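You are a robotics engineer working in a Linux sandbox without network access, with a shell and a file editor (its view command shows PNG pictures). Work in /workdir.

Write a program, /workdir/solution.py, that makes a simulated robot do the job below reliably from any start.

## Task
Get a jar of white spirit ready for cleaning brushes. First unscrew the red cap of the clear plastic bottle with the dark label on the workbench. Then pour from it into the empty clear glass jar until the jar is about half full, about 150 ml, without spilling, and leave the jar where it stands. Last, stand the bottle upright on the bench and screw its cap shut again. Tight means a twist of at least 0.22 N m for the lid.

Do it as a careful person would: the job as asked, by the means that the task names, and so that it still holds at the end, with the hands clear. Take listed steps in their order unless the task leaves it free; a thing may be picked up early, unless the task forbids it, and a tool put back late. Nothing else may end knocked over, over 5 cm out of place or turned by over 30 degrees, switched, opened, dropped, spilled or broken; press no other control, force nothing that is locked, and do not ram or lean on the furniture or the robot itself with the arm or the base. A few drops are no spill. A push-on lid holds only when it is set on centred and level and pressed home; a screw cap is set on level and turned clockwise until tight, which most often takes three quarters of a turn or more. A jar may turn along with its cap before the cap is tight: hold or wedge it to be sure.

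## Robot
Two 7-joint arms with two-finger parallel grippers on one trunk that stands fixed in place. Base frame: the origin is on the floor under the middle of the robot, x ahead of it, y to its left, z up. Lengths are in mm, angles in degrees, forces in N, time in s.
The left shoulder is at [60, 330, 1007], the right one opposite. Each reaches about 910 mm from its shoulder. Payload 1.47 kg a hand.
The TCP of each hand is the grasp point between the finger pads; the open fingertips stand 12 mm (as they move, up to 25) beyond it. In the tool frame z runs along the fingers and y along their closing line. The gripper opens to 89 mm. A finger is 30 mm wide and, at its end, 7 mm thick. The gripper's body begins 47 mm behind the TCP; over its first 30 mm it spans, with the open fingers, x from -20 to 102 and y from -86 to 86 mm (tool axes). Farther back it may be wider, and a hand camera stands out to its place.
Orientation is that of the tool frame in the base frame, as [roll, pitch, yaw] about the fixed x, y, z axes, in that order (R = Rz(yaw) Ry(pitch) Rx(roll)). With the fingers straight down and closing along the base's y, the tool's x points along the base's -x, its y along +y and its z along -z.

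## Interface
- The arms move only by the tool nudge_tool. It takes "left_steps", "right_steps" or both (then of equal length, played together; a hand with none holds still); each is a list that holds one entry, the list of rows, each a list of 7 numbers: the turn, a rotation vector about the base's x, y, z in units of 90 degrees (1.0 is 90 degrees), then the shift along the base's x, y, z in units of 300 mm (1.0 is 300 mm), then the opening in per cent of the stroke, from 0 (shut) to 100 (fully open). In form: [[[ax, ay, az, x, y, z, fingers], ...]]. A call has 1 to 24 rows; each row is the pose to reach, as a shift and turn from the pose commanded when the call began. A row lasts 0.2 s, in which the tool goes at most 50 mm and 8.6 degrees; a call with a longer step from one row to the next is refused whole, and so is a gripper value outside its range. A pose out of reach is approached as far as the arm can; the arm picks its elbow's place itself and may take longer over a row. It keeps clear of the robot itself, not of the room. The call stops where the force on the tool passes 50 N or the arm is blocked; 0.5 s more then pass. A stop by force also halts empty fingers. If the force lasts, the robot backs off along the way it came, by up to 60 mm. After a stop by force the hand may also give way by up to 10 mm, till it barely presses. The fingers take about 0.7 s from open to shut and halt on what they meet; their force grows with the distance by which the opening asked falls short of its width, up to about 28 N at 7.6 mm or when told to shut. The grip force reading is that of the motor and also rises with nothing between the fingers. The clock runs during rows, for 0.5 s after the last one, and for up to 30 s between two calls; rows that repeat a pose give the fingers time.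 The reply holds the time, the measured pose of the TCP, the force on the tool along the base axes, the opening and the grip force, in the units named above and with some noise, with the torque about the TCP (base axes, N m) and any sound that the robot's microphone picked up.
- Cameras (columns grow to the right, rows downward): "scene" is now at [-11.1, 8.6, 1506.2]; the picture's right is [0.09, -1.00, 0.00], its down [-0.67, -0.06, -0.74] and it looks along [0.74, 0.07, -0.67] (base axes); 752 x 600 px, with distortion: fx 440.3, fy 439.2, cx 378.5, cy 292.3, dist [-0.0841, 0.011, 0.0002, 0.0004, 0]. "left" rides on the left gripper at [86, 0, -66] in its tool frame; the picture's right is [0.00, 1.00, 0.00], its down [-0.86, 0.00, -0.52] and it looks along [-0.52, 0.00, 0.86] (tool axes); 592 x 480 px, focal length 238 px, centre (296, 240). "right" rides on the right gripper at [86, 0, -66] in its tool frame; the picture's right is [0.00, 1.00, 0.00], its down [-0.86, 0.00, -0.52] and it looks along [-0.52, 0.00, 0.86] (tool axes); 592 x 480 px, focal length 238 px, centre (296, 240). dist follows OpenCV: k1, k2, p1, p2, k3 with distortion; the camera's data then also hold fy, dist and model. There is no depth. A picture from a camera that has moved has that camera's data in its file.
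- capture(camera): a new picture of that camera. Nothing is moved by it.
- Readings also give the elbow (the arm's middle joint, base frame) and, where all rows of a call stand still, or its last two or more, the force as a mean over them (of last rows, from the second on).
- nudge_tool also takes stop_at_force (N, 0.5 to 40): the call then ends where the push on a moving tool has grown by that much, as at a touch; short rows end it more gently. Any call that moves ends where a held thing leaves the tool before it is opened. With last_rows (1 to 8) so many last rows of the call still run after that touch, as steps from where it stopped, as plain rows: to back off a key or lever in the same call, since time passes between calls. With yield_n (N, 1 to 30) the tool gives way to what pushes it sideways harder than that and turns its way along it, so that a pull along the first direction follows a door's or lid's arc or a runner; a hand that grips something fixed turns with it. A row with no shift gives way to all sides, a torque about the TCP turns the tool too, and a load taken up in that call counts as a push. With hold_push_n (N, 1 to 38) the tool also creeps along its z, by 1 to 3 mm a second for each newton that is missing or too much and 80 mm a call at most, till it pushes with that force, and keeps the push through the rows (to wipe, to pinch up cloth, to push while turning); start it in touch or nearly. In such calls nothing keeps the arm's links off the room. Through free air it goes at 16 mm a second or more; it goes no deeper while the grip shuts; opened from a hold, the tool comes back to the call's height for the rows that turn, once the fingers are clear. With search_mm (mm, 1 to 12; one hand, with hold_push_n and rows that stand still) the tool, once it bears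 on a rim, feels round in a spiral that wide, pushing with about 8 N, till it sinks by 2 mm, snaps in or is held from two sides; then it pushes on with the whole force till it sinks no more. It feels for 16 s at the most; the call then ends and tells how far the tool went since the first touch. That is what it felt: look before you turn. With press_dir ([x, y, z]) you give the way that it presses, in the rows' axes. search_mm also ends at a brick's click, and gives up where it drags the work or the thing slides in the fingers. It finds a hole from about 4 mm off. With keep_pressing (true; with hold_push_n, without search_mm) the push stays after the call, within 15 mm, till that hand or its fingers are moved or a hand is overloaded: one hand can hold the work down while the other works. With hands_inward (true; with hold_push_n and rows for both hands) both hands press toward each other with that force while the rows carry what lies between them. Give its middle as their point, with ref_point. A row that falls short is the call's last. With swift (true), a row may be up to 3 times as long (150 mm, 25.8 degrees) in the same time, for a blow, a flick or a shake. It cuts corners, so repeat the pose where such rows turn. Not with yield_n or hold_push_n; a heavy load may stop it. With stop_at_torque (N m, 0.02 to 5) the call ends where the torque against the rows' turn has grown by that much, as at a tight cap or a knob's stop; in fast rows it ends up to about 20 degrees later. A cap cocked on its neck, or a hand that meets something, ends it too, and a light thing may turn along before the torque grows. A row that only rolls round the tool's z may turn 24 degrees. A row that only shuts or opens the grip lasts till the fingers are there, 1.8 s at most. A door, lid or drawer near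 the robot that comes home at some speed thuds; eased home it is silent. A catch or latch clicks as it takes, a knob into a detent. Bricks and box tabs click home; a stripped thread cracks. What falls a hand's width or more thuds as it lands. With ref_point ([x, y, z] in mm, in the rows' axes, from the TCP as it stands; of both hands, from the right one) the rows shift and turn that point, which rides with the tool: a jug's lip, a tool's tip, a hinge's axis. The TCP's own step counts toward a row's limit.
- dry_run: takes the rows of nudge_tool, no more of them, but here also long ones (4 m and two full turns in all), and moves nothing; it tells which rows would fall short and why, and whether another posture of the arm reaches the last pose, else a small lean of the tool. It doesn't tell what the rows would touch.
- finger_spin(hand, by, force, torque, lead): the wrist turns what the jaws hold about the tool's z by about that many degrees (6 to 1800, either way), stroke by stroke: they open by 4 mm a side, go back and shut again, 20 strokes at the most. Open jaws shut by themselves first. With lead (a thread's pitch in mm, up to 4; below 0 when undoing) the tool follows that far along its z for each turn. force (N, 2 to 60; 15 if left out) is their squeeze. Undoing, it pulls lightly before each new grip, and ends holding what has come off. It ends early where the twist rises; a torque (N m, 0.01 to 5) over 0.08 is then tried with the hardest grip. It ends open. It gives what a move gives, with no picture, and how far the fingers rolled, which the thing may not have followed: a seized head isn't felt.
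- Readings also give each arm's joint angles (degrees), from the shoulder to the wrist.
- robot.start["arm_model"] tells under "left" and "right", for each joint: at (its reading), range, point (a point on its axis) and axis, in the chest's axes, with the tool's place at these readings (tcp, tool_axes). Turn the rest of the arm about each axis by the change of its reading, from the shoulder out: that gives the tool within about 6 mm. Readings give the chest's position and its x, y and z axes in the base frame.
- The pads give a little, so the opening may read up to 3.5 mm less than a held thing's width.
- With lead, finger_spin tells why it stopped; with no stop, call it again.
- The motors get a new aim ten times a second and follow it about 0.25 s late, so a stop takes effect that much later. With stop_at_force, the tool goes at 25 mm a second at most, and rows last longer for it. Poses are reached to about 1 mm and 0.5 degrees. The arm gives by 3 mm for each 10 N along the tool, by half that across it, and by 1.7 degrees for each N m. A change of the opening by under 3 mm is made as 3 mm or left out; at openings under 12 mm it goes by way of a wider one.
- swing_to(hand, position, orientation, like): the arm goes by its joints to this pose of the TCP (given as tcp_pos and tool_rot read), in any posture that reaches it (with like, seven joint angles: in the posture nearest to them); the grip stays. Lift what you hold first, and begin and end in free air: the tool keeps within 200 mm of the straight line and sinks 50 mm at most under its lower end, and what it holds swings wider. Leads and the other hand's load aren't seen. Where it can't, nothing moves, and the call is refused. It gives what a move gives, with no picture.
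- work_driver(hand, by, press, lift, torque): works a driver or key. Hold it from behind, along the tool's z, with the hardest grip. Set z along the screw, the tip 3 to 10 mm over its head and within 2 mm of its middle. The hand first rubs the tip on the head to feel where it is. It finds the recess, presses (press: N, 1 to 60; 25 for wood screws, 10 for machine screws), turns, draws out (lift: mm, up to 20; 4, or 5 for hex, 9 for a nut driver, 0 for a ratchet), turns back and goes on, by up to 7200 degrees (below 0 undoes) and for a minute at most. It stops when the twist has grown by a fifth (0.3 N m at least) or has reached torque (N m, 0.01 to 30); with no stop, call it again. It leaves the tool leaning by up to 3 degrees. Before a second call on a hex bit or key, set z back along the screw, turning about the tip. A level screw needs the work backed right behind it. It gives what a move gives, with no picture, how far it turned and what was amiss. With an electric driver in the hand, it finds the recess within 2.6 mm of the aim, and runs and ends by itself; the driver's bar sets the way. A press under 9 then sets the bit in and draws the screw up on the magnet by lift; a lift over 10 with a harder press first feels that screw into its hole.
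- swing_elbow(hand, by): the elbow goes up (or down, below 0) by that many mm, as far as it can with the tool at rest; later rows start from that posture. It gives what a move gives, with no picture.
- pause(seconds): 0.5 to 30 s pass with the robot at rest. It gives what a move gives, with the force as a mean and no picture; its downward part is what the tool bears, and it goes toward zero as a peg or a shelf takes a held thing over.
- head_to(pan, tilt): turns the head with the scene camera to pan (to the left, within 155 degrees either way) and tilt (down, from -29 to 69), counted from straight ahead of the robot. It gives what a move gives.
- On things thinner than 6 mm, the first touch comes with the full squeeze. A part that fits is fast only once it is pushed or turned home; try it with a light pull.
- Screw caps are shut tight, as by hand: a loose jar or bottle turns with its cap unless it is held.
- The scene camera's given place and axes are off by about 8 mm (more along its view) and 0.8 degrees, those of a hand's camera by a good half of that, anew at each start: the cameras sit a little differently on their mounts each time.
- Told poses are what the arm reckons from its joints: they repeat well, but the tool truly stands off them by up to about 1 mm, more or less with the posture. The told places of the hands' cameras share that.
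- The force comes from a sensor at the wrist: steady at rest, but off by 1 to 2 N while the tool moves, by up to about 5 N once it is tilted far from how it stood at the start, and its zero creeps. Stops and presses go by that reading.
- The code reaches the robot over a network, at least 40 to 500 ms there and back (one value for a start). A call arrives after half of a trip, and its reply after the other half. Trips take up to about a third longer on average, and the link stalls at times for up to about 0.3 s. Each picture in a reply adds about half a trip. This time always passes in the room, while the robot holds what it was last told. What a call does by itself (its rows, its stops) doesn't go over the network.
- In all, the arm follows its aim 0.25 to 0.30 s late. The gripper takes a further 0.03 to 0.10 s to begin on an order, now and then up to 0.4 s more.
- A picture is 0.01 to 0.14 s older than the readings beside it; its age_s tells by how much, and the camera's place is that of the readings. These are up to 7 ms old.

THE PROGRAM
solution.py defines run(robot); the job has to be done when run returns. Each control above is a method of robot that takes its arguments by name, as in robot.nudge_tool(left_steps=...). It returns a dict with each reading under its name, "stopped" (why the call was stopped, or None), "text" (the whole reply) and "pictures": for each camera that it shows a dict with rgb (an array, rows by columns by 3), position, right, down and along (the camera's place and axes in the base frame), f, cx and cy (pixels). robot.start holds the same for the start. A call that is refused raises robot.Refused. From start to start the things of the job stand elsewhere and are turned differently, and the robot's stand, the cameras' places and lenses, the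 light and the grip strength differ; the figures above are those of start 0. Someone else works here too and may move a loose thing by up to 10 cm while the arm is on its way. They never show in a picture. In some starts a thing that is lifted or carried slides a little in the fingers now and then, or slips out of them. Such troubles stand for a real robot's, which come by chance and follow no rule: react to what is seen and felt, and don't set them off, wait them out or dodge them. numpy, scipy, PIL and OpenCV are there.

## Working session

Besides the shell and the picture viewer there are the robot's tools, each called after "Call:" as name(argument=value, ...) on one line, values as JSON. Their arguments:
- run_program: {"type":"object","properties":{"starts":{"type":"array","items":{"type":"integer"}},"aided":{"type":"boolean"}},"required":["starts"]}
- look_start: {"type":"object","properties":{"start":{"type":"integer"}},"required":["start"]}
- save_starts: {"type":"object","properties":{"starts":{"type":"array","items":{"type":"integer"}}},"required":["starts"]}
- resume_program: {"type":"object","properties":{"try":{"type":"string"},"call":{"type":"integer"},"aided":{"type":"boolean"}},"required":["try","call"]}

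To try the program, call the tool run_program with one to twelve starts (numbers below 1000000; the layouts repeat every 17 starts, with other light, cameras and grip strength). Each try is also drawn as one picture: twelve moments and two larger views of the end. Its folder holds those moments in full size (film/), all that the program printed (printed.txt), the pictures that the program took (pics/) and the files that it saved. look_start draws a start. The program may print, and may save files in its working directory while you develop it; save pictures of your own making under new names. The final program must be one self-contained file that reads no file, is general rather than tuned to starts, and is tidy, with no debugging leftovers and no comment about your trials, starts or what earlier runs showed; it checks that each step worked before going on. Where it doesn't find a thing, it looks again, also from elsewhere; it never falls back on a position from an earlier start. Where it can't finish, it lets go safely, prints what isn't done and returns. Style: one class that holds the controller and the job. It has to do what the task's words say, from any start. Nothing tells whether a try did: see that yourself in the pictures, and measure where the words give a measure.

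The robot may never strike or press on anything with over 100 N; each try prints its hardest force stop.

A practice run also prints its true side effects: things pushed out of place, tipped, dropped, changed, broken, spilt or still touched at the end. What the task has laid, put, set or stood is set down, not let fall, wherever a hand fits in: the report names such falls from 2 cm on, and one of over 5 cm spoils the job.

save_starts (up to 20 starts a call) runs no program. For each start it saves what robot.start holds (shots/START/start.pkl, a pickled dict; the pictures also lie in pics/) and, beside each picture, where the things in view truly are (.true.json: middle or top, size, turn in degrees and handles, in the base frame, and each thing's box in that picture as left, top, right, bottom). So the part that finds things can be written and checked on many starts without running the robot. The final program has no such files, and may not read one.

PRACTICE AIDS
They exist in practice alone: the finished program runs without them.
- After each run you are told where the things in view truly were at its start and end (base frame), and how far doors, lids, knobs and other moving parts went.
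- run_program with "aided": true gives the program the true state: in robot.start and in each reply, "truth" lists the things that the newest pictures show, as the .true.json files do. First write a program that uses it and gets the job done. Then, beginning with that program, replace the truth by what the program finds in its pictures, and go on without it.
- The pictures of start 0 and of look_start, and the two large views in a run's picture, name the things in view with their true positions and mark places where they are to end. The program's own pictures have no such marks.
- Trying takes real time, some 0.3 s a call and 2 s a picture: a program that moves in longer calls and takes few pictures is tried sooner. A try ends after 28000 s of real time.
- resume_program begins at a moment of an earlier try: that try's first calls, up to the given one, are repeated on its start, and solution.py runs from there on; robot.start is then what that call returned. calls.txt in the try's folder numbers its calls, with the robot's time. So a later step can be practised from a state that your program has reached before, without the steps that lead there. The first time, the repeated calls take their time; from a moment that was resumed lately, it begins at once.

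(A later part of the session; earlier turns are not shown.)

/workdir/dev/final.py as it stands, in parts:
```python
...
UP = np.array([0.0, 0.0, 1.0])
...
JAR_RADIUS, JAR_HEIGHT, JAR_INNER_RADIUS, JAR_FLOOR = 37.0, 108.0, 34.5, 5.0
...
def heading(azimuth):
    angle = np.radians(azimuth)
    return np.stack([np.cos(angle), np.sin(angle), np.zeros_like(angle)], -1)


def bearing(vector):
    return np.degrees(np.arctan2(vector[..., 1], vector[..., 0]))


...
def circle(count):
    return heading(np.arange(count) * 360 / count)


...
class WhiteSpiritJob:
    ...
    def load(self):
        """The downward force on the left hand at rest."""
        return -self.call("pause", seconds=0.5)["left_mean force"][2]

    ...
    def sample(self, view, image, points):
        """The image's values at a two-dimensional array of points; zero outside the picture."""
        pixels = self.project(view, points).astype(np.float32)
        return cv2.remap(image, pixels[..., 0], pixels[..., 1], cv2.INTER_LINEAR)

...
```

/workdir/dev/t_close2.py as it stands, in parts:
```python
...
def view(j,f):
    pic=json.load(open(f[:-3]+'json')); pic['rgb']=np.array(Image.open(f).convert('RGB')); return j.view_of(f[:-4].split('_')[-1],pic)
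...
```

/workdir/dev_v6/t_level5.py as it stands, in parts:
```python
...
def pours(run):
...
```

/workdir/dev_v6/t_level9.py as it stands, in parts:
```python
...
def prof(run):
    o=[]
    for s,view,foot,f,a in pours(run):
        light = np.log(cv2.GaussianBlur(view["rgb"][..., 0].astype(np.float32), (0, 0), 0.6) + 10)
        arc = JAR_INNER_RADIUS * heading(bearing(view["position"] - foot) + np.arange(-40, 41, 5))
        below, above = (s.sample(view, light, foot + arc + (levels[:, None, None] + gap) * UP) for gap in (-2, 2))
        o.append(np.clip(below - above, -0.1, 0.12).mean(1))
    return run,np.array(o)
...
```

```bash
cd /workdir; cat dev/p_job.py
```

```text
    # ------------------------------------------------------------------ getting hold of the bottle

    def lookouts(self):
        """Views by the right hand's and the head's cameras: from where they are, then from further places."""
        yield [self.look("right"), self.look("scene")]
        for pose, (pan, tilt) in LOOKOUTS:
            self.swing("right", *pose)
            self.call("head_to", pan=pan, tilt=tilt)
            yield [self.look("right"), self.look("scene")]

    def survey(self, views):
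        """Find the bottle, the jar and the bare bench, looking from more places while one is missing."""
        for more in self.lookouts():
            views = views + more
            bottle = self.search_bottle(views)
            if bottle is not None:
                self.bottle, self.bench = bottle, bottle[2]
                self.jar = self.search_jar(views)
                if self.jar is not None:
                    if "scene" not in self.mounts:
                        self.aim_scene_camera(next(view for view in views if view["camera"] == "scene"), 70)
                    return self.map_bench(views)
        raise RuntimeError("the bottle and the jar were not both found")

    def look_around(self):
        """Set the cameras right, bring the arms into their working postures and survey the bench."""
        pictures = self.state["pictures"]
        for hand in HANDS:
            self.calibrate(hand, pictures[hand])
        views = [self.view_of(camera, picture) for camera, picture in pictures.items()]
        for hand in HANDS:
            position, tool = self.aims[hand]
            self.move(hand, (np.array([position[0], READY[hand][0][1], 1230]), tool))
        for hand in HANDS:
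            self.swing(hand, *READY[hand])
            if hand not in self.mounts:
                self.calibrate(hand, self.call("capture", camera=hand)["pictures"][hand])
        self.survey(views)

    def check_bottle(self, hand, height_slack=0.3):
        """Look for the capped bottle near where it stood. Gives the sighting and how far it has moved."""
        view = self.look(hand)
        self.track_jar(view, 25)
        foot, sighting = self.spot_red(view, CAPPED_OUTLINE, self.bottle, (height_slack, 100, 100))
        if foot is None:
            raise RuntimeError("the bottle is not where it was")
        moved, self.bottle, self.bench = span(foot - self.bottle), foot, foot[2]
        return sighting, moved

    def workroom(self, feet):
        """For places of the bottle: the margin by which both hands can work there, and the left's azimuth."""
        left, right = (span(feet - self.shoulders[hand]) for hand in HANDS)
        beside_jar = self.jar + 250 * heading(bearing(self.jar - self.shoulders["left"]) + 100)
        pouring_room = passing_distance(self.jar, beside_jar, feet) - 170
        reach = np.min([left - 690, 838 - left, right - 400, 622 - right, pouring_room], axis=0)
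        swerves = np.array([0, -6, 6, -12, 12])
        azimuths = bearing(feet - self.shoulders["left"])[:, None] + swerves
        lane = passing_distance(feet[:, None], feet[:, None] - 420 * heading(azimuths), self.jar) - 150
        best = (np.minimum(lane, 25) - 0.1 * np.abs(swerves)).argmax(1)
        each = np.arange(len(feet))
        return np.minimum(reach, lane[each, best]), azimuths[each, best]

    def choose_station(self):
        """The nearest bare place where both hands can work on the bottle."""
        margins = np.minimum(self.workroom(self.spots)[0], self.room - 50)
        if margins.max() < 0:
            raise RuntimeError("there is no free place on the bench that both hands reach")
        best = (span(self.spots - self.bottle) - 100 * np.minimum(margins, 22)).argmin()
        return np.r_[self.spots[best, :2], self.bench]

    def way_round_jar(self, hand, reach, station):
        """A point by which the bottle can be carried low over bare bench to the station."""
        corners = self.spots[(self.room > 50) & (span(self.spots - self.shoulders[hand]) < reach)]
        gaps = np.minimum(*(passing_distance(end, corners, self.jar) for end in (self.bottle, station)))
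        lengths = span(corners - self.bottle) + span(corners - station) + 0.05 * span(corners - station)
        wanted = min(BOTTLE_RADIUS + JAR_RADIUS + 45, span(self.bottle - self.jar) - 1)
        return np.r_[corners[(lengths + 100 * np.maximum(wanted - gaps, 0)).argmin(), :2], self.bench]

    def fetch_bottle(self):
        """Carry the bottle by its cap, just over the bench, to where both hands can work on it."""
        hand = "right" if span(self.bottle - self.shoulders["right"]) < 885 else "left"
        reach = max(span(self.bottle - self.shoulders[hand]) + 15, 700 if hand == "right" else 850)
        pitch = np.interp(reach, (700, 850, 900), (55, 35, 20))

        def at(foot, back=0.0, lift=0.0):
            tool = facing(bearing(foot - self.shoulders[hand]), pitch)
            return foot + (CAP_GRIP + lift) * UP - back * tool[:, 2], tool

        self.openings[hand] = 100.0
        self.travel(hand, at(self.bottle, back=130), 290)
        if self.check_bottle(hand, 8)[1] > 25:
            return
        self.move(hand, at(self.bottle, back=55))
        if self.check_bottle(hand, 3)[1] > 12:
            return self.move(hand, self.shifted(hand, 70 * UP))
        self.move(hand, at(self.bottle), speed=100)
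        self.take_hold(hand, CAP_WIDTH, "cap")
        self.track_jar(self.look("scene"), 25)
        station = self.choose_station()
        corner = self.way_round_jar(hand, reach, station)
        self.carried[hand], unloaded = CAP_GRIP, self.state[f"{hand}_contact_force"][2]
        self.move(hand, at(self.bottle, lift=18), speed=60)
        if self.state[f"{hand}_contact_force"][2] > unloaded - 1.5:
            raise RuntimeError("the bottle has not come off the bench")
        self.move(hand, at(corner, lift=18), at(station, lift=18), speed=130, turning=20)
        self.set_down(hand)
        self.bottle = station
        self.grip(hand, 100.0)
        self.move(hand, at(station, back=50, lift=50))
        if hand == "left":
            self.swing(hand, *READY[hand])

    def over(self, foot, height, pitch=90):
        """The right hand's pose straight above its grip on the cap, for a bottle with that foot."""
        return foot + (CAP_GRIP + height) * UP, facing(bearing(foot - self.shoulders["right"]), pitch)

    def hover(self, foot, pitch=90):
        """Bring the right hand over a place, higher than the bottle and with its wrist unwound."""
        position, tool = self.over(foot, 55, pitch)
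        if position[2] > self.aims["right"][0][2] + 5:
            self.move("right", self.shifted("right", (position[2] - self.aims["right"][0][2]) * UP), speed=100)
        if abs(self.state["right_joint angles"][6] - POSTURES["right"][6]) > 60:
            self.roll_wrist("right", POSTURES["right"][6])
        self.move("right", (position, tool), speed=150)

    def step_aside(self):
        """Have the right hand wait over bare bench, clear of the bottle, of its way to the jar and of the left arm."""
        ends = self.shoulders["left"], self.jar
        clear = np.minimum(*(passing_distance(self.bottle, end, self.spots) for end in ends))
        reach = span(self.spots - self.shoulders["right"])
        crowding = np.maximum(180 - clear, 0) + np.maximum(np.abs(reach - 510) - 105, 0) + np.maximum(45 - self.room, 0)
        best = (span(self.spots - self.bottle) - 2 * np.minimum(self.room, 130) + 100 * crowding).argmin()
        spot, pitch = np.r_[self.spots[best, :2], self.bench], self.lean("right")
        if np.linalg.norm(self.over(spot, 55)[0] - self.aims["right"][0]) > 25:
            self.hover(spot, pitch)

    def at_body(self, back=0.0, lift=0.0):
        """The left hand's level pose that has the bottle's foot at its place, however it sits in the fingers."""
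        tool, foot = facing(self.azimuth, 0), self.mouth - BOTTLE_HEIGHT * bottle_axis(self.mouth)
        return self.bottle + lift * UP - back * tool[:, 2] - tool @ foot, tool

    def sight_jar(self):
        """Take a close look at the jar with the right camera, and aim the head's camera by it if it keeps still."""
        for _ in range(3):
            before, _ = self.spot_jar(self.look("scene"), self.jar, 35)
            line = self.jar - self.shoulders["right"]
            position = self.jar + 300 * UP - max(220, span(line) - 735) * heading(bearing(line))
            self.travel("right", (position, facing(bearing(line), 45)), 300)
            seen = self.track_jar(self.look("right"), 0) is not None
            self.travel("right", self.over(self.bottle, 70), 300)
            if not seen:
                raise RuntimeError("the jar is not where it was")
            view = self.look("scene")
            if span(self.spot_jar(view, self.jar, 35)[0] - before) < 4 and self.aim_scene_camera(view, 35):
                return

    def choose_grip(self, view):
        """Raise the left hand's grip as far as its camera needs to see the ring on the bottle's neck."""
        position, tool = self.pose("left")
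        height, _, depth = (view["position"] - position) @ tool
        in_sight = height - np.tan(np.radians(11)) * (depth + BODY_DEPTH + RING_OUTLINE[0][1])
        grip = max(BODY_GRIP, RING_HEIGHT - in_sight)
        self.mouth = self.fresh_mouth = np.array([BOTTLE_HEIGHT - grip, 0, -BODY_DEPTH])

    def grip_body(self):
        """Take the capped bottle's body with the left hand, unless it turns out to stand elsewhere."""
        self.travel("right", self.over(self.bottle, 70), 310)
        if self.check_bottle("right", 3)[1] > 30:
            return
        self.sight_jar()
        from_above, moved = self.check_bottle("right", 3)
        margins, azimuths = self.workroom(self.bottle[None])
        if moved > 30 or margins[0] < 0:
            return
        self.azimuth = azimuths[0]
        self.move("left", self.at_body(back=150, lift=130), self.at_body(back=110))
        from_beside, moved = self.check_bottle("left", 5)
        if moved < 15:
            self.bottle = self.fit_outline([from_above, from_beside], CAPPED_OUTLINE, self.bottle, 50)[0]
            self.bench = self.jar[2] = self.bottle[2]
            self.choose_grip(from_beside[0])
            self.move("left", self.at_body(back=55), speed=150)
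            if self.check_bottle("right")[1] < 8:
                self.move("left", self.at_body(), speed=90)
                self.empty_force = self.load()
                return self.take_hold("left", 2 * BOTTLE_RADIUS, "bottle")
        self.withdraw("left")

    def take_bottle(self):
        """Get the bottle into the left hand at a place where the right hand reaches its cap from above."""
        for _ in range(8):
            try:
                if self.workroom(self.bottle[None])[0][0] < 0:
                    self.fetch_bottle()
                else:
                    self.grip_body()
            except RuntimeError as trouble:
                print(f"Looking again, as {trouble}.")
                for hand in HANDS[::-1]:
                    self.withdraw(hand)
                self.survey([])
            if self.holds("left", 2 * BOTTLE_RADIUS):
                return
        raise RuntimeError("the bottle could not be taken")

    def wait_aside(self, hand):
        self.travel(hand, (np.array(READY[hand][0], float), facing(*READY[hand][1:])), 310)

    def withdraw(self, hand):
        """Set down what the hand carries, let go, back out and return to the waiting pose."""
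        if self.carried[hand] and self.state[f"{hand}_grip_width"] > 20:
            if self.carried[hand] == BODY_GRIP and self.tilt > 5:
                raise RuntimeError("the bottle would fall over if it were let go")
            if self.carried[hand] == LOOSE_GRIP:
                self.step_aside()
            self.set_down(hand)
        self.carried[hand] = None
        self.grip(hand, max(self.openings[hand], 100.0 if hand == "left" else CAP_OPENING))
        position, tool = self.aims[hand]
        if position[2] < self.bench + 275:
            self.move(hand, (position - 75 * tool[:, 2], tool), speed=150)
        if hand == "right":
            self.roll_wrist(hand, POSTURES[hand][6])
        self.openings[hand] = 100.0
        self.wait_aside(hand)

    # ------------------------------------------------------------------ the cap

    def cap_offset(self, view):
        """Where the held cap sits in the right tool's frame."""
        position, tool = self.pose("right")
        axes = tool[:, ::-1] * [-1, 1, 1]
        foot, _ = self.spot_red(view, CAP_OUTLINE, position - CAP_GRIP * axes[:, 0], (8, 1, 8), axes)
        return None if foot is None else (foot + CAP_GRIP * axes[:, 0] - position) @ tool

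    def grip_cap(self):
        """Come down on the closed cap and shut the right hand's fingers on it."""
        self.openings["right"] = CAP_OPENING
        position, tool = self.over(self.bottle, 35)
        self.move("right", (position, tool))
        foot, _ = self.spot_red(self.look("right"), CAPPED_OUTLINE, self.bottle, (0.3, 15, 15))
        if foot is None:
            raise RuntimeError("the cap is not seen on the bottle")
        self.move("right", *((foot + (CAP_GRIP + lift) * UP, tool) for lift in (25, 0)), speed=80)
        self.take_hold("right", CAP_WIDTH, "cap")

    def spin_cap(self, by, **options):
        reply = self.call("finger_spin", hand="right", by=by, lead=float(np.sign(by) * THREAD_LEAD), **options)
        self.aims["right"] = self.pose("right")
        self.openings["right"] = CAP_OPENING if self.state["right_finger_force"] < 5 else 0.0
        return reply

    def cap_height(self):
        """Look at the neck past the open fingers. Gives how far the cap stands over its closed place, or None."""
        self.openings["right"] = CAP_OPENING
        self.hover(self.bottle)
        foot, _ = self.spot_red(self.look("right"), CAPPED_OUTLINE, self.bottle, (15, 3, 3))
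        return None if foot is None or foot[2] < self.bottle[2] - 6 else foot[2] - self.bottle[2]

    def unscrew(self, loose=False):
        """Turn the cap off its thread, unless it is loose, and lift it. Gives the hand's place as it came free."""
        for _ in range(3):
            if loose or "come off" in (self.spin_cap(-720, force=40)["stopped"] or ""):
                seated, tool = self.aims["right"]
                self.carried["right"] = LOOSE_GRIP
                if not self.move("right", (seated + 12 * UP, tool), speed=25, stop_at_force=8):
                    self.move("right", (seated + 45 * UP, tool), speed=100)
                    return seated
                self.carried["right"], loose = None, False
                self.move("right", (seated, tool), speed=25)
        raise RuntimeError("the cap does not come off")

    def round_cap(self):
        """Bring the open fingers down round the cap that rests on the neck."""
        self.move("right", (self.bottle + self.cap_way[0] - 3 * UP, self.aims["right"][1]), speed=60)
< truncated lines 276-358 >
..._cap(self):
        """The place of the cap on the bench, looking from more places while it is not seen."""
        for views in self.lookouts():
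            for view in views:
                foot, _ = self.spot_red(view, LOOSE_OUTLINE, self.bottle, (1, 250, 250))
                if foot is not None:
                    return foot
        raise RuntimeError("the cap is not seen on the bench")

    def grip_loose_cap(self):
        self.take_hold("right", CAP_WIDTH, "cap")
        self.carried["right"] = LOOSE_GRIP

    def pick_cap(self):
        """Close in on the cap on the bench, looking again on the way, and grip it."""
        foot = self.find_cap()
        self.openings["right"] = CAP_OPENING
        position, tool = self.at_loose_cap(foot, back=150)
        self.travel("right", (position, tool), 200)
        for back in (60, 0):
            foot, _ = self.spot_red(self.look("right"), LOOSE_OUTLINE, foot, (2, 55, 55))
            if foot is None:
                raise RuntimeError("the cap is not where it was")
            if self.move("right", (foot + LOOSE_GRIP * UP - back * tool[:, 2], tool), stop_at_force=6):
                raise RuntimeError("something is in the way to the cap")
        self.grip_loose_cap()

    def turn_cap_over(self):
        """Rest the upturned cap on the bottle's mouth, take it again from the side and roll it over onto the neck."""
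        if not self.move("right", self.shifted("right", -30 * UP), speed=12, stop_at_force=3):
            raise RuntimeError("the bottle's mouth was not felt under the cap")
        self.carried["right"] = None
        self.grip("right", CAP_OPENING)
        azimuth, grip = self.azimuth + 105, self.bottle + (BOTTLE_HEIGHT + 6) * UP
        aside = grip + 70 * UP - 130 * heading(azimuth)
        first, halfway, last = (facing(azimuth, 20 - roll / 4.5) @ turn(UP, 180 - roll) for roll in (0, 90, 180))
        self.move("right", self.shifted("right", 60 * UP), (aside + 40 * UP, halfway), (aside, first))
        self.move("right", (grip - 60 * first[:, 2], first), (grip, first), speed=80)
        self.grip_loose_cap()
        self.move("right", (grip + 25 * UP, first), (aside, first), (aside, halfway), (aside, last), speed=100)
        if not self.lower_cap(self.bottle + self.cap_way[0] - 5 * UP, last):
            raise RuntimeError("the cap does not go onto the neck either way up")
        self.move("right", self.shifted("right", 60 * UP), (aside + 40 * UP, halfway), speed=100)

    def fetch_cap(self):
        """With the bottle held out of the way, pick the cap off the bench; then try it on the neck either way up."""
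        if not self.carried["left"]:
            self.stand_bottle()
            self.lift_bottle()
        self.right_bottle()
        self.wait_aside("left")
        self.withdraw("right")
        self.pick_cap()
        self.step_aside()
        if not self.holds("right", CAP_WIDTH):
            raise RuntimeError("the cap has slipped again")
        self.stand_bottle()
        self.hover(self.bottle, self.lean("right"))
        if not self.lower_cap(self.bottle + self.cap_way[0] + 5 * UP, self.aims["right"][1]):
            self.turn_cap_over()

    def regain_cap(self):
        """Get the cap from the bench onto the neck, and the open right hand above it."""
        if not self.attempt("fetching the cap", self.fetch_cap) or self.cap_height() is None:
            self.withdraw("right")
            raise RuntimeError("the cap is not on the neck")

    # ------------------------------------------------------------------ pouring

    @staticmethod
    def spilling_tilt(amount):
        """The tilt at which so many millilitres just reach the bottle's lip."""
        tilts, heights = np.arange(30.0, 100.0), np.arange(2.5, BOTTLE_HEIGHT)
        radii = np.interp(heights, *BOTTLE_INSIDE.T)
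        surface = BOTTLE_INSIDE[-1, 1] - (BOTTLE_HEIGHT - heights) / np.tan(np.radians(tilts))[:, None]
        chord = np.clip(surface / radii, -1, 1)
        held = (radii ** 2 * (np.arccos(chord) - chord * np.sqrt(1 - chord ** 2))).sum(1) / 1000
        return np.interp(amount, held[::-1], tilts[::-1])

    def find_mouth(self):
        """See how the open bottle has slid and turned about its grip in the left hand. Tells whether it was seen."""
        view, (position, tool) = self.look("left"), self.pose("left")
        for _ in range(2):
            axes = turn(tool[:, 1], -np.degrees(np.arcsin(bottle_axis(self.mouth)[2]))) @ tool
            guess = position + tool @ self.mouth - BOTTLE_HEIGHT * axes[:, 0]
            foot, _ = self.spot_red(view, RING_OUTLINE, guess, (25, 3, 20), axes)
            ring = None if foot is None else (foot + RING_HEIGHT * axes[:, 0] - position) @ tool
            if ring is None or not -36 < ring[2] < 30:
                return False
            self.mouth = ring + (BOTTLE_HEIGHT - RING_HEIGHT) * bottle_axis(ring)
        return True

    def sits_well(self, slack=np.inf):
        """Whether the bottle is seen to have slid less than slack, and neither to its shoulder nor the fingertips."""
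        return self.find_mouth() and self.mouth[0] > max(self.fresh_mouth[0] - slack, 90) and self.mouth[2] < 10

    def find_neck(self, reach=10):
        """Take the standing open bottle's place from the ring on its neck. Tells whether it was seen."""
        foot, _ = self.spot_red(self.look("left"), RING_OUTLINE, self.bottle, (3, reach, reach), self.pose("left")[1])
        if foot is not None:
            self.bottle = foot
        return foot is not None

    @property
    def tilt(self):
        return self.lean("left")

    def pour_pose(self, tilt):
        """The left hand's pose with the bottle rolled to its right by tilt and the lip on its way to the jar."""
        azimuth, slant = self.pour_way
        roll, onward = turn(heading(azimuth), tilt), heading(azimuth - 90)
        tool = roll @ facing(azimuth - slant, 0)
        rise, short = (np.interp(tilt, LIP_PATH[:, 0], LIP_PATH[:, column]) for column in (1, 2))
        lip = self.jar + (JAR_HEIGHT + rise) * UP - short * onward
        return lip - tool @ self.mouth - LIP_RADIUS * roll @ onward, tool

    def plan_pour(self):
        """Choose a way of pouring that the left arm can follow to the end."""
        line = self.jar - self.shoulders["left"]
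        square = bearing(line) + np.degrees(np.arcsin(135 / span(line)))
        for swerve, slant in ((0, 22), (-15, 22), (15, 30), (0, 10), (-30, 15), (25, 35)):
            self.pour_way = square + swerve, slant
            if self.reaches("left", *map(self.pour_pose, (0, 20, 40, 60, 75, 90, 100))):
                return
        raise RuntimeError("the jar is out of the left hand's reach")

    def tilt_to(self, tilt, turning=25.0):
        tilts = np.linspace(self.tilt, tilt, 2 + int(abs(tilt - self.tilt) / (0.98 * ROW_SECONDS * turning)))[1:]
        self.move("left", *map(self.pour_pose, tilts), speed=150, turning=turning)

    def right_bottle(self):
        if not self.holds("left", 2 * BOTTLE_RADIUS):
            raise RuntimeError("the bottle has slipped out of the fingers")
        if self.tilt > 1:
            self.tilt_to(0)

    def comes_along(self, rise, slack):
        """Raise the left hand. Tells whether the bottle has risen with it, but for so much slack."""
        stopped = self.move("left", self.shifted("left", rise * UP), speed=25, stop_at_force=15)
        return not stopped and self.sits_well(slack)

    def lift_bottle(self):
        """Lift the open bottle straight up, clear of the jar, and weigh it. Take it afresh if it slips on the way."""
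        self.step_aside()
        for slack in range(10, 30, 2):
            self.carried["left"] = BODY_GRIP
            if self.comes_along(35, slack) and self.comes_along(JAR_HEIGHT + 5, slack):
                self.contents = self.amount + (self.load() - self.empty_force - BOTTLE_NEWTONS) / NEWTONS_PER_ML
                return
            print("The bottle has slid in the fingers; taking it afresh.")
            self.release_bottle()
            self.hold_bottle()
        raise RuntimeError("the bottle keeps slipping in the fingers")

    def watch_jar(self):
        """A camera with a free view of the jar, and the jar's foot as that camera sees it."""
        view = self.look("scene")
        foot = self.track_jar(view, 12)
        if foot is not None and self.shows_wall(view, foot):
            return "scene", foot
        self.hover(self.bottle)
        position, tool = self.aims["right"]
        way = bearing(tool[:, 0]) - bearing(self.jar - position) + 130
        self.roll_wrist("right", (self.state["right_joint angles"][6] + way + 170) % 360 - 170)
        closer = self.track_jar(self.look("right"), 20)
        return ("scene", foot) if closer is None else ("right", closer)

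    def approach_jar(self, ready):
        """Tilt the bottle up to the jar in stages. Gives what watch_jar gives.

        It starts again if the jar moves, and with a fresh grip if the bottle has slid far.
        """
        for _ in range(7):
            self.right_bottle()
            if not self.sits_well():
                self.stand_bottle()
                self.lift_bottle()
                continue
            planned = self.jar
            self.plan_pour()
            self.move("left", self.pour_pose(0), speed=200, turning=25)
            for tilt, turning in ((min(ready - 15, 40), 25), (ready, 15)):
                self.track_jar(self.look("scene"), 12)
                if not self.sits_well() or span(self.jar - planned) > 30:
                    break
                self.tilt_to(tilt, turning)
            else:
                self.find_mouth()
                camera, foot = self.watch_jar()
                if foot is not None and span(self.jar - planned) < 30:
                    return camera, foot
        raise RuntimeError("the bottle's lip could not be brought safely over the jar")

    def fill(self, camera, foot, first):
        """Tilt on in small steps while watching the level, and back as it comes to the mark. Gives the last tilt."""
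        self.tilt_to(first, turning=10)
        before, first_load = self.amount, self.load()

        def gauge(expected):
            weighed = before + (first_load + self.state["left_contact_force"][2]) / NEWTONS_PER_ML
            expected = max(expected, weighed - 45)
            seen = self.seen_amount(self.look(camera), foot, expected)
            return expected if seen is None else seen

        amounts, gain = [before] * 2, 0.0
        while self.amount + 1.1 * gain < TARGET_ML and self.tilt < 108 and len(amounts) < 70:
            wanted = np.clip((TARGET_ML - self.amount) / 5, 6, 16)
            self.tilt_to(self.tilt + np.clip((2 * wanted - gain) / ML_PER_DEGREE, 0, 1))
            self.amount = gauge(self.amount + 0.9 * gain)
            amounts.append(self.amount)
            gain = max(amounts[-1] - amounts[-3], 0) / 2
        last = self.tilt
        self.tilt_to(last - 12)
        self.call("pause", seconds=1)
        self.amount = gauge(self.amount + 0.6 * gain)
        return last

    def pour(self):
        """Bring the bottle to the jar and pour until the jar holds the amount."""
        tilt = self.spilling_tilt(self.contents - self.amount)
        camera, foot = self.approach_jar(tilt - 2)
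        for _ in range(3):
            tilt = self.fill(camera, foot, tilt - 1)
            if self.amount > TARGET_ML - TOLERANCE_ML:
                return
        raise RuntimeError(f"only about {self.amount:.0f} ml came out of the bottle")

    def release_bottle(self):
        """Lower the bottle onto the bench, unless it has slipped down by itself, and let it settle."""
        if self.holds("left", 2 * BOTTLE_RADIUS):
            self.set_down("left")
        self.carried["left"], self.mouth = None, self.fresh_mouth
        self.grip("left", 100.0)

    def return_bottle(self):
        """Right the bottle and stand it at its place, or at a new one if the jar has come too near that."""
        self.right_bottle()
        self.track_jar(self.look("scene"), 25)
        if self.workroom(self.bottle[None])[0][0] < -15:
            self.bottle = self.choose_station()
            self.azimuth = self.workroom(self.bottle[None])[1][0]
        self.step_aside()
        self.move("left", self.at_body(lift=JAR_HEIGHT + 45), speed=200, turning=25)
        self.find_mouth()
        self.move("left", self.at_body(lift=40), speed=100)
        self.release_bottle()

    def hold_bottle(self):
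        """Take the standing open bottle by its body again, backing off while its neck is not seen."""
        self.grip("left", 100.0)
        for step in (55, 60, 60):
            self.move("left", self.shifted("left", -step * heading(self.azimuth)), speed=120)
            if self.find_neck(60):
                self.move("left", self.at_body(back=55), speed=120)
                if self.find_neck():
                    self.move("left", self.at_body(), speed=90)
                    return self.take_hold("left", 2 * BOTTLE_RADIUS, "bottle")
        raise RuntimeError("the standing bottle's neck is not seen")

    def stand_bottle(self):
        """Have the open bottle stand on the bench, held by the left hand, with its neck's place known."""
        if self.carried["left"]:
            self.return_bottle()
        if not self.holds("left", 2 * BOTTLE_RADIUS):
            self.hold_bottle()
        self.find_neck()

    # ------------------------------------------------------------------ the job

    def attempt(self, what, step, tries=1):
        """Carry out a step of the job, and say so if it fails. Tells whether it worked."""
        for left in reversed(range(tries)):
            try:
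                step()
                return True
            except (RuntimeError, self.robot.Refused) as trouble:
                print(f"{'Trying again' if left else 'Not done'}: {what}, as {trouble}.")
        return False

    def work(self):
        poured = closed = False
        found = self.attempt("finding the things", self.look_around)
        if found and self.attempt("taking the bottle", self.take_bottle) and self.attempt("uncapping", self.uncap):
            poured = (self.attempt("lifting the bottle", self.lift_bottle)
                      and self.attempt("pouring", self.pour, tries=2))
            closed = self.attempt("closing the bottle", self.close_bottle, tries=5)
            if self.carried["left"]:
                self.attempt("standing the bottle", self.return_bottle, tries=2)
        if found:
            for hand in HANDS[::-1]:
                self.attempt(f"clearing the {hand} hand", lambda: self.withdraw(hand), tries=2)
        print(f"The job is {'done' if poured and closed else 'not done'}. The jar holds about {self.amount:.0f} ml.")


def run(robot):
    warnings.filterwarnings("ignore", message="Gimbal lock")
    WhiteSpiritJob(robot).work()
```

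```bash
cd /workdir; sed -n 272,362p dev/p_job.py; cat dev/p_log.py; cat dev/ed.py
```

```text
    def round_cap(self):
        """Bring the open fingers down round the cap that rests on the neck."""
        self.move("right", (self.bottle + self.cap_way[0] - 3 * UP, self.aims["right"][1]), speed=60)

    def retake_cap(self):
        """Take the cap off the neck again, whether it lies loose on it or has caught the thread."""
        self.round_cap()
        self.take_hold("right", CAP_WIDTH, "cap")
        self.unscrew(loose=True)

    def uncap(self):
        """Unscrew the cap and lift it, noting the way back onto the neck."""
        self.grip_cap()
        seated = self.unscrew()
        self.find_neck()
        self.cap_way = seated - self.bottle, self.aims["right"][1], self.state["right_joint angles"][6]
        offset = self.cap_offset(self.look("right"))
        self.cap_in_hand = np.zeros(3) if offset is None else offset
        for _ in range(4):
            if self.holds("right", CAP_WIDTH) or self.cap_height() is None:
                return
            self.retake_cap()
        raise RuntimeError("the cap keeps slipping back onto the neck")

    def lower_cap(self, seated, tool):
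        """Set the held cap on the neck and let go, feeling for the way in if it lands on the lip. Tells if it sits."""
        self.move("right", (seated + 30 * UP, tool), (seated + 15 * UP, tool), speed=80)
        self.move("right", (seated - 6 * UP, tool), speed=10, stop_at_force=3)
        for search in (4, 8):
            if self.holds("right", CAP_WIDTH) and self.aims["right"][0][2] > seated[2] + 3:
                self.move("right", wait=0.6, hold_push_n=8, search_mm=search, press_dir=[0, 0, -1])
        if not self.holds("right", CAP_WIDTH):
            raise RuntimeError("the cap has slipped")
        if self.aims["right"][0][2] > seated[2] + 3:
            self.move("right", self.shifted("right", 10 * UP), (seated + 30 * UP, tool), speed=60)
            return False
        self.carried["right"] = None
        self.grip("right", CAP_OPENING)
        return True

    def seat_cap(self):
        """Put the cap back on the neck the way it came off."""
        offset, first_tool, wrist = self.cap_way
        self.hover(self.bottle)
        self.roll_wrist("right", np.clip(wrist, -150, 150))
        tool, in_hand = self.aims["right"][1], self.cap_offset(self.look("right"))
        slid = tool @ (self.cap_in_hand if in_hand is None else in_hand) - first_tool @ self.cap_in_hand
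        if not self.lower_cap(self.bottle + offset - slid, tool):
            raise RuntimeError("the cap does not go onto the neck")

    def screw_cap(self):
        """Turn the seated cap tight. If it doesn't go all the way down its thread, take it off again."""
        self.round_cap()
        rolled = 0.0
        for _ in range(2):
            reply = self.spin_cap(720, force=30, torque=TIGHT_TORQUE)
            rolled += reply["fingers rolled"]
            if reply["stopped"]:
                break
        height = self.cap_height()
        if "torque asked for" in (reply["stopped"] or "") and rolled > 180 and height is not None and height < 6:
            return
        self.retake_cap()
        raise RuntimeError("the cap has not screwed home")

    def close_bottle(self):
        """Stand the bottle, get the cap onto its neck from wherever it is, and screw it tight."""
        if self.holds("right", CAP_WIDTH):
            self.stand_bottle()
            self.seat_cap()
        elif self.carried["left"] or self.cap_height() is None:
            self.regain_cap()
        self.screw_cap()

    # ------------------------------------------------------------------ a cap that has slipped

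    def at_loose_cap(self, foot, back=0.0):
        """The right hand's pose for the cap on the bench: slanted if it lies far, else with its back to a near jar."""
        line = foot - self.shoulders["right"]
        if span(line) > 630:
            tool = facing(bearing(line), 50)
        else:
            tool = facing(bearing(foot - self.jar if span(foot - self.jar) < 160 else line), 90)
        return foot + LOOSE_GRIP * UP - back * tool[:, 2], tool

    def find_cap(self):
        """The place of the cap on the bench, looking from more places while it is not seen."""
        for views in self.lookouts():
            for view in views:
                foot, _ = self.spot_red(view, LOOSE_OUTLINE, self.bottle, (1, 250, 250))


# ---- development logging (not part of the final program)
import time as _time, pickle as _pickle
np.set_printoptions(precision=1, suppress=True, linewidth=250)
class Logged(WhiteSpiritJob):
    n = 0
    def call(self, name, **kw):
        t0 = _time.time(); before = self.state.get("time", 0); self.n += 1
        try: r = super().call(name, **kw)
        except Exception as e:
            self.n -= 1; print("REFUSED", name, e); raise
        hand = kw.get("hand") or next((h for h in HANDS if f"{h}_steps" in kw), "left" if name == "pause" else None)
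        s = self.state; line = f"#{self.n} [{_time.time()-t0:.0f}s] t={s['time']} {name} {hand or kw.get('camera','')}"
        if name == "dry_run": line += " " + r["text"][-300:].replace("\n", " | ")
        elif hand:
            line += f" p={s[hand+'_tcp_pos']} F={r.get(hand+'_mean force') or s[hand+'_contact_force']} w={s['left_grip_width']}/{s['right_grip_width']} q={np.round(s[hand+'_joint angles']).astype(int).tolist()}"
            extra = {k: v for k, v in r.items() if not k.startswith(("left_", "right_", "chest", "head", "stopped")) and k not in ("text", "pictures", "truth", "time") and "joints allow" not in k}
            if r["stopped"]: line += " STOP: " + r["stopped"].split("; the commanded")[0]
            if extra: line += f" {extra}"
        if r.get("truth") and name == "capture":
            line += " TRUE " + " ".join(f"{t['name'][-6:].strip()}={[int(v) for v in t['centre']]}/{t.get('tilt')}" for t in r["truth"] if t['name'][-3:] in ('tle', 'jar', 'lid'))
        print(line, flush=True); return r
def _trace(name, show):
    def f(self, *a, **k):
        r = getattr(WhiteSpiritJob, name)(self, *a, **k); print("   ", name, show(self, r), flush=True); return r
    setattr(Logged, name, f)
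_trace("survey", lambda s, r: (s.bottle, s.jar, list(s.mounts)))
_trace("check_bottle", lambda s, r: (s.bottle, round(float(r[1]), 1)))
_trace("grip_body", lambda s, r: (s.bottle, s.azimuth))
_trace("track_jar", lambda s, r: (r, s.jar))
_trace("aim_scene_camera", lambda s, r: bool(r))
_trace("find_neck", lambda s, r: (bool(r), s.bottle))
_trace("find_cap", lambda s, r: r)
_trace("lower_cap", lambda s, r: bool(r))
_trace("lift_bottle", lambda s, r: (round(s.contents), round(float(s.spilling_tilt(s.contents)), 1)))
_trace("find_mouth", lambda s, r: (bool(r), s.mouth))
_trace("plan_pour", lambda s, r: s.pour_way)
for _n in ("choose_station", "way_round_jar", "cap_offset", "watch_jar"): _trace(_n, lambda s, r: r)
_trace("seen_amount", lambda s, r: (r if r is None else round(float(r), 1), "tilt", round(float(s.tilt), 1)))
_trace("fill", lambda s, r: (round(float(s.amount), 1), r))
_trace("cap_height", lambda s, r: r)
_trace("shows_wall", lambda s, r: bool(r))
def run(robot):
    warnings.filterwarnings("ignore", message="Gimbal lock")
    print("real start", _time.strftime("%H:%M:%S")); job = Logged(robot)
    exec(DEV_MAIN, dict(globals(), job=job, robot=robot))
    print("real end", _time.strftime("%H:%M:%S"), " " * 1500)
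def sub(path, old, new, n=1):
    s=open(path).read(); assert s.count(old)==n,(path,old,s.count(old)); open(path,'w').write(s.replace(old,new))
def between(path, a, b, new):
    s=open(path).read(); i=s.index(a); j=s.index(b,i); open(path,'w').write(s[:i]+new+s[j:])
H,M,S,J,L=('dev/p_%s.py'%n for n in 'head move see job log'.split())
```

```bash
cd /workdir; cat dev/t_level5.py; echo -----; cat dev/t_end.py; echo -----; cat dev/t_rc.py; echo ----; cat dev/mock.py; ls runs
```

```text
import sys,re; sys.path.insert(0,'dev')
from t_reg import *
def pours(run):
    s=setup(run); txt=open(run+'/printed.txt').read(); m=re.findall(r"watch_jar \('(\w+)', array\((\[[^]]*\])",txt)
    if not m: return
    foot=np.array(eval(m[-1][1])); s.bench=foot[2]; s.jar=foot
    for f,cam,T,nxt in captures(run):
        if 'seen_amount' in nxt:
            v=s.view_of(cam,load(f))
            if cam=='scene' and 'scene' not in s.mounts:
                s.jar=foot; s.aim_scene_camera(v,40); v=s.view_of(cam,load(f))
            yield s,v,foot,f,re.search(r'seen_amount \(([\w.]+)',nxt).group(1)
if __name__=='__main__':
    rows=[]
    for r in sys.argv[1:]:
        ims=[]
        for s,v,foot,f,a in pours('runs/'+r):
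            u=unwrap(s,v)[:,50:130].copy(); u=np.clip((u.astype(float)-u.mean())*2+128,0,255).astype(np.uint8); cv2.putText(u,a[:5],(2,12),0,.4,(0,0,255)); ims.append(u)
        rows.append(np.hstack((ims+[0*u]*20)[2:20]))
    Image.fromarray(np.vstack(rows)).save('/tmp/a.png')
-----
"""Independent check of the level at the end of a try, in the last film frame and the pictures after the pour."""
import sys,glob,json,re,os
exec(open('dev/final.py').read())
from PIL import Image
JARS={0:(646,0),1:(725,244),2:(664,284),3:(715,193),4:(658,14),5:(547,304),6:(671,130),7:(778,324),8:(765,191),9:(596,41),10:(624,236),11:(709,26),12:(641,259),13:(746,174),14:(726,216),15:(552,-50),16:(621,-13)}
tiles=[]
for a in sys.argv[1:]:
  for r in sorted(glob.glob(f'runs/{a}_start*')):
    n=int(r.split('start')[1]); j=WhiteSpiritJob.__new__(WhiteSpiritJob); j.mounts={}; j.bench=780.
    js=sorted(glob.glob(r+'/pics/*_scene.json'))[-1]; pic=json.load(open(js))
    own=np.array(Image.open(js[:-4]+'png').convert('RGB')); H,W=own.shape[:2]
    fr=np.array(Image.open(sorted(glob.glob(r+'/film/*'))[-1]).convert('RGB')); cols=np.where(fr.max((0,2))>0)[0]; rows=np.where(fr.max((1,2))>0)[0]
    fr=cv2.resize(fr[rows[0]:rows[-1]+1,cols[0]:cols[-1]+1],(W,H),interpolation=cv2.INTER_CUBIC)
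    out=[]
    for im in (own,fr):
        v=j.view_of('scene',dict(pic,rgb=im)); foot,sc=j.spot_jar(v,np.r_[JARS[n%17],780.],35)
        am=j.seen_amount(v,foot,150) if sc>.2 else None; out.append(am and round(float(am)))
    said=re.findall(r'about (\d+) ml',open(r+'/printed.txt').read())
    print(r,'measured (own scene picture, last frame)',out,'said',said)
    c=j.project(v,foot+55*UP).astype(int); t=cv2.resize(fr[c[1]-36:c[1]+36,c[0]-28:c[0]+28],None,fx=4,fy=4,interpolation=cv2.INTER_CUBIC)
    cv2.putText(t,f'{n}: {out}',(4,18),0,.55,(255,255,255),2); tiles.append(t)
while len(tiles)%6: tiles.append(tiles[0]*0)
Image.fromarray(np.vstack([np.hstack(tiles[k:k+6]) for k in range(0,len(tiles),6)])).save('/tmp/a.png')
-----
import sys,re; sys.path.insert(0,'dev')
from t_level5 import *
JARS={0:(646,0),1:(725,244),2:(664,284),3:(715,193),4:(658,14),5:(547,304),6:(671,130),7:(778,324),8:(765,191),9:(596,41),10:(624,236),11:(709,26),12:(641,259),13:(746,174),14:(726,216),15:(552,-50),16:(621,-13)}
if __name__=='__main__':
    rows=[]
    for r in sys.argv[1:]:
        L=list(pours('runs/'+r)); n=int(r.split('start')[1]); T=np.r_[JARS[n%17],780.]+[.5,.5,0]; row=[]
        for (s,v,foot,f,a),draw in ((L[0],0),(L[0],1),(L[-1],0),(L[-1],1)):
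            c=s.project(v,T+60*UP).astype(int); k=5; x0,y0=max(c[0]-32,0),max(c[1]-32,0)
            im=np.zeros((64,64,3),np.uint8); part=v['rgb'][y0:y0+64,x0:x0+64]; im[:part.shape[0],:part.shape[1]]=part
            im=cv2.resize(im,None,fx=k,fy=k,interpolation=cv2.INTER_CUBIC)
            if draw:
                for F,col in ((T,(0,255,0)),(foot,(255,0,255))):
                    for h,rad in ((RIM_HEIGHT,RIM_RADIUS),(0,37),(45,34.5)):
                        for p in (s.project(v,F+h*UP+rad*circle(24))-[x0,y0]+.5)*k: cv2.circle(im,tuple(p.astype(int).tolist()),1,col,-1)
            cv2.putText(im,f'{r} {c} {a[:5]}',(4,14),0,.45,(255,255,255),1); row.append(im)
        rows.append(np.hstack(row))
    Image.fromarray(np.vstack(rows)).save('/tmp/a.png')
----
import sys,pickle; sys.path.insert(0,'dev')
exec(open('dev/final.py').read())
from jarview import truth
warnings.simplefilter('ignore'); np.set_printoptions(precision=0,suppress=True,linewidth=200)
class Mock:
    class Refused(Exception): pass
    def __init__(m,i):
        m.start=pickle.load(open(f'shots/{i}/start.pkl','rb')); T=truth(i); m.B=T['white spirit bottle']*[1,1,0]+780*UP; m.J=T['brush jar']*[1,1,0]+780*UP; m.BR=np.eye(3)
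        m.p={h:(np.array(m.start[h+'_tcp_pos']),Rotation.from_euler('xyz',m.start[h+'_tool_rot'],degrees=True).as_matrix()) for h in HANDS}
        m.w={h:88.8 for h in HANDS}; m.held={}; m.t=0; m.vol=400; m.jar=0; m.cap='on'; m.low=1e9; m.near=1e9; m.calls=0; m.pics=0; m.tilts=[]
    def reply(m,stopped=None,dt=0,**k):
        m.t+=dt+.3; m.calls+=1; r=dict(time=m.t,stopped=stopped,text='',pictures={},**k)
        for h in HANDS:
            f=[0,0,-(0.4+m.vol*.00765) if h in m.held and m.B[2]>780.5 else 0]
            r.update({h+'_tcp_pos':m.p[h][0].tolist(),h+'_tool_rot':Rotation.from_matrix(m.p[h][1]).as_euler('xyz',degrees=True).tolist(),h+'_grip_width':m.w[h],h+'_finger_force':28*(m.w[h] in (34,75)),h+'_contact_force':f,h+'_mean force':f,h+'_joint angles':[0,0,0,0,0,0,20]})
        return r
    def flow(m,dt):
        tilt=np.degrees(np.arccos(np.clip(m.BR[2,2],-1,1)))
        for _ in range(int(round(dt/.1))):
            q=1.3*max(tilt-WhiteSpiritJob.spilling_tilt(m.vol),0)**1.8*.1 if tilt>50 else 0; m.vol-=q; m.jar+=q
    def nudge_tool(m,stop_at_force=None,**k):
        h='left' if 'left_steps' in k else 'right'; rows=np.array(k[h+'_steps'][0]); assert 1<=len(rows)<=24; p0,R0=m.p[h]
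        for r in rows:
            p,R=p0+r[3:6]*300,Rotation.from_rotvec(r[:3]*90,degrees=True).as_matrix()@R0
            assert np.linalg.norm(p-m.p[h][0])<=50 and np.linalg.norm(turn_between(m.p[h][1],R))<=(8.6 if R[:,2]@m.p[h][1][:,2]<.99999 else 24)
            m.p[h]=p,R
            if r[6]==0 and m.w[h] not in (34,75,0):
                up=(p-m.B)[2]; m.w[h]=0 if span(p-m.B)>8 else 34 if up>200 else 75
                if m.w[h] and not m.held: m.held[h]=((m.B-p)@R,R.T@m.BR)
            if r[6]>0:
                m.w[h]=r[6]*.888; m.held.pop(h,None)
                if h=='right' and m.cap=='held': m.cap='loose'
            if h in m.held:
                m.B,m.BR=p+R@m.held[h][0],R@m.held[h][1]; low=m.B[2]-38*np.sqrt(max(0,1-m.BR[2,2]**2))
                if m.BR[2,2]<.99: m.low=min(m.low,low-780)
                elif low<890: m.near=min(m.near,span(m.B-m.J)-75)
                if stop_at_force and m.B[2]<780:
                    m.p[h]=p+UP*(780-m.B[2]),R; m.B[2]=780; return m.reply('stopped in row: force',1)
            if h=='right' and m.cap=='held' and stop_at_force and p[2]<780+245+8: return m.reply('stopped in row: force',1)
            m.flow(.2); m.t+=.2
        m.flow(.8); return m.reply(dt=.5)
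    def dry_run(m,**k): return m.reply()
    def pause(m,seconds): m.flow(seconds+.8); return m.reply(dt=seconds+.5)
    def head_to(m,**k): return m.reply(dt=1)
    def swing_to(m,hand,position,orientation,like): m.p[hand]=np.array(position,float),Rotation.from_euler('xyz',orientation,degrees=True).as_matrix(); return m.reply(dt=5)
    def finger_spin(m,hand,by,**k):
        if by<0: m.cap='held'; m.p[hand]=m.p[hand][0]+9*UP,m.p[hand][1]; return m.reply('it has come off its thread and is still held',40)
        m.cap='tight'; m.w[hand]=50; return m.reply('the twist at the wrist rose to the torque asked for',40,**{'fingers rolled':400})
class Job(WhiteSpiritJob):
    def look(s,c): s.robot.pics+=1; s.robot.flow(.5); s.robot.t+=.5; return s.view_of(c,s.robot.start['pictures'][c])
    def survey(s,views): s.bottle,s.jar,s.bench=s.robot.B.copy(),s.robot.J.copy(),780.; s.map_bench([s.view_of(c,p) for c,p in s.robot.start['pictures'].items()])
    def aim_scene_camera(s,*a): return True
    def shows_wall(s,*a): return True
    def track_jar(s,v,k): s.jar=s.robot.J.copy(); return s.jar
    def spot_red(s,v,o,g,sl,axes=None): return (g if o is CAP_OUTLINE or sl[0]==25 else s.robot.B.copy()),(dict(position=s.pose('left')[0]+s.pose('left')[1]@[86,0,-66]),None)
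    def fit_outline(s,*a): return s.robot.B.copy(),0
    def spot_neck(s,v,r): return s.robot.B.copy()
    def seen_amount(s,v,f,e): s.robot.tilts.append(round(s.tilt,1)); return s.robot.jar if s.robot.jar>30 else None
    def way_round_jar(s,*a): s.corner=super().way_round_jar(*a); return s.corner
if __name__=='__main__':
  for i in range(17):
    m=Mock(i); B0=m.B.copy(); j=Job(m); j.corner=None; j.work()
    print(i,B0[:2],'J',m.J[:2],'W',m.B,'via',j.corner,'az',round(j.azimuth),'jar',round(m.jar),m.cap,'low',round(m.low),'near',round(m.near),'t',round(m.t),m.calls,m.pics)
  print(np.array(m.tilts).tolist())
002_start0
003_start12
004_start12
005_start12
008_start14
008_start15
008_start4
008_start9
009_start0
009_start11
009_start15
009_start16
009_start3
009_start5
009_start7
009_start8
010_start0
010_start10
010_start11
010_start14
010_start15
010_start16
010_start2
010_start3
010_start4
010_start5
010_start7
010_start8
011_start16
011_start18
011_start19
011_start20
011_start23
011_start25
011_start26
011_start27
011_start29
011_start30
011_start31
011_start5
012_start17
012_start21
012_start22
012_start24
012_start28
012_start32
012_start33
012_start35
012_start36
012_start37
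012_start40
012_start42
013_start17
014_start17
015_start17
016_start17
017_start36
018_start17
019_start17
020_start17
021_start17
022_start200
022_start201
022_start202
022_start203
022_start204
022_start205
022_start206
022_start207
022_start208
022_start209
022_start210
022_start211
023_start204
024_start204
025_start212
025_start213
025_start214
025_start215
025_start216
025_start217
025_start218
025_start219
025_start220
025_start221
025_start225
025_start227
026_start212
027_start220
028_start17
028_start201
028_start204
028_start206
028_start212
028_start220
028_start23
028_start5
029_start201
029_start206
029_start209
029_start212
029_start220
029_start23
029_start24
029_start5
030_start206
```

```bash
cd /workdir; cat dev/t_reg.py; cat > dev/t_prof.py <<'E'
"""Contrast profiles (step x level) of all logged pours -> /tmp/prof.pkl and /tmp/a.png"""
import sys,glob,pickle; sys.path.insert(0,'dev')
from t_level5 import *
def profile(s,view,foot):
    light = np.log(cv2.GaussianBlur(view["rgb"][..., 0].astype(np.float32), (0, 0), 0.6) + 10)
    levels = np.arange(JAR_FLOOR + 3, 82, 0.5)
    arc = JAR_INNER_RADIUS * heading(bearing(view["position"] - foot) + np.arange(-40, 41, 5))
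    below, above = (s.sample(view, light, foot + arc + (levels[:, None, None] + gap) * UP) for gap in (-2, 2))
    return np.clip(below - above, -0.1, 0.12).mean(1)
D={}
for r in sorted(sum((glob.glob(f'runs/{a}_start*') for a in sys.argv[1:]),[])):
    try: L=list(pours(r))
    except Exception as e: print(r,e); continue
    if not L: continue
    D[r]=dict(cam=L[0][1]['camera'],prof=np.array([profile(s,v,foot) for s,v,foot,f,a in L]),said=[None if a=='None' else float(a) for *_,a in L])
pickle.dump(D,open('/tmp/prof.pkl','wb')); print(len(D))
E
python3 dev/t_prof.py 011 012 022 025 028 029
```

```text
"""replay the red-thing detections of logged runs against the logged truth"""
import sys,re; sys.path.insert(0,'dev')
from t_level import *
from multiprocessing import Pool
def captures(run):
    L=open(run+'/printed.txt').read().splitlines(); pics=[f for f in sorted(glob.glob(run+'/pics/*.png')) if '/000_' not in f]
    idx=[i for i,l in enumerate(L) if re.search(r' capture (left|right|scene)',l)]
    assert 0<=len(pics)-len(idx)<=1
    for i,f in zip(idx,pics):
        T={k:(np.array(eval(v),float),t) for k,v,t in re.findall(r'(bottle|jar|lid)=(\[[^]]*\])/(\w+)',L[i])}
        nxt=[]
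        for l in L[i+1:]:
            if l.startswith('#'): break
            nxt.append(l)
        yield f,f[:-4].split('_')[-1],T,' '.join(nxt)
def one(run):
    s=setup(run); out=[]
    for f,cam,T,nxt in captures(run):
        d=load(f); v=s.view_of(cam,d)
        if ('check_bottle' in nxt or 'bottle is not where' in nxt or 'cap_height' in nxt) and 'lid' in T:
            B=T['lid'][0]-[0,0,235.3]; k=s.spot_red(v,CAPPED_OUTLINE,B+[3,3,0],(3,100,100))[0]; out.append(('capped'+cam,f,None if k is None else k-B))
        elif 'find_mouth' in nxt and 'bottle' in T and 'find_neck' not in nxt:
            p,R=toolpose(d); s.pose=lambda h:(p,R); s.look=lambda c:v
            if not hasattr(s,'mouth'): s.mouth=np.array([113.,0,0])
            ok=s.find_mouth(); up=T['bottle'][1]=='0'
            out.append(('ring',f,(p+R@s.mouth*(1-121.7/np.linalg.norm(s.mouth))-T['bottle'][0])@R if ok else None))
        elif 'find_neck' in nxt and 'bottle' in T:
            p,R=toolpose(d); s.pose=lambda h:(p,R); s.look=lambda c:v; B=T['bottle'][0]-[0,0,121.7]; s.bottle=p*[1,1,0]+781*UP
            ok=s.find_neck(60); out.append(('neck',f,s.bottle-B if ok else None))
        elif 'cap_offset' in nxt and 'lid' in T:
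            p,R=toolpose(d); s.pose=lambda h:(p,R); k=s.cap_offset(v)
            if np.linalg.norm(T['lid'][0]-p)<40: out.append(('held',f,None if k is None else (p+R@k-T['lid'][0]-[0,0,9.7])@R))
    return out
if __name__=='__main__':
    R=sum(Pool(2).map(one,[r for a in sys.argv[1:] for r in sorted(glob.glob(f'runs/{a}_start*'))]),[])
    for kind in sorted({r[0] for r in R}):
        E=np.array([r[2] for r in R if r[0]==kind and r[2] is not None]); print(kind,len(E),E.mean(0),E.std(0),np.abs(E).max(0),'missed',[r[1][5:-4].replace('/pics','') for r in R if r[0]==kind and r[2] is None])
        print('   worst',[(r[1][5:-4].replace('/pics',''),r[2].round(0).tolist()) for r in sorted([r for r in R if r[0]==kind and r[2] is not None],key=lambda r:-np.linalg.norm(r[2]))[:4]])
61
```

```bash
cd /workdir; cat > /tmp/p.py <<'E'
import pickle,numpy as np,cv2
from PIL import Image
D=pickle.load(open('/tmp/prof.pkl','rb')); tiles=[]
am=(np.arange(8,82,.5)-5)*np.pi*34.5**2/1000
for r,d in D.items():
    P=d['prof'][:24]; t=np.zeros((148,24),np.float32); t[:,:len(P)]=P.T[::-1]
    t=cv2.resize(t,(24*6,148),interpolation=cv2.INTER_NEAREST); im=np.dstack([np.clip(t/.12,0,1)*255]*3).astype(np.uint8)
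    im[t>.04,2]=0
    for i,a in enumerate(d['said'][:24]):
        if a is not None: cv2.circle(im,(i*6+3,int(147-np.interp(a,am,np.arange(148)))),1,(255,0,0),-1)
    y=int(147-np.interp(150,am,np.arange(148))); im[y,::4]=(0,255,0)
    cv2.putText(im,r[5:].replace('start','')+' '+d['cam'][0],(2,11),0,.4,(0,255,255),1); im[:,-1]=128; im[-1]=128; tiles.append(im)
while len(tiles)%11: tiles.append(tiles[0]*0)
Image.fromarray(np.vstack([np.hstack(tiles[k:k+11]) for k in range(0,len(tiles),11)])).save('/tmp/a.png')
E
python3 /tmp/p.py
```

```text
(no output)
```

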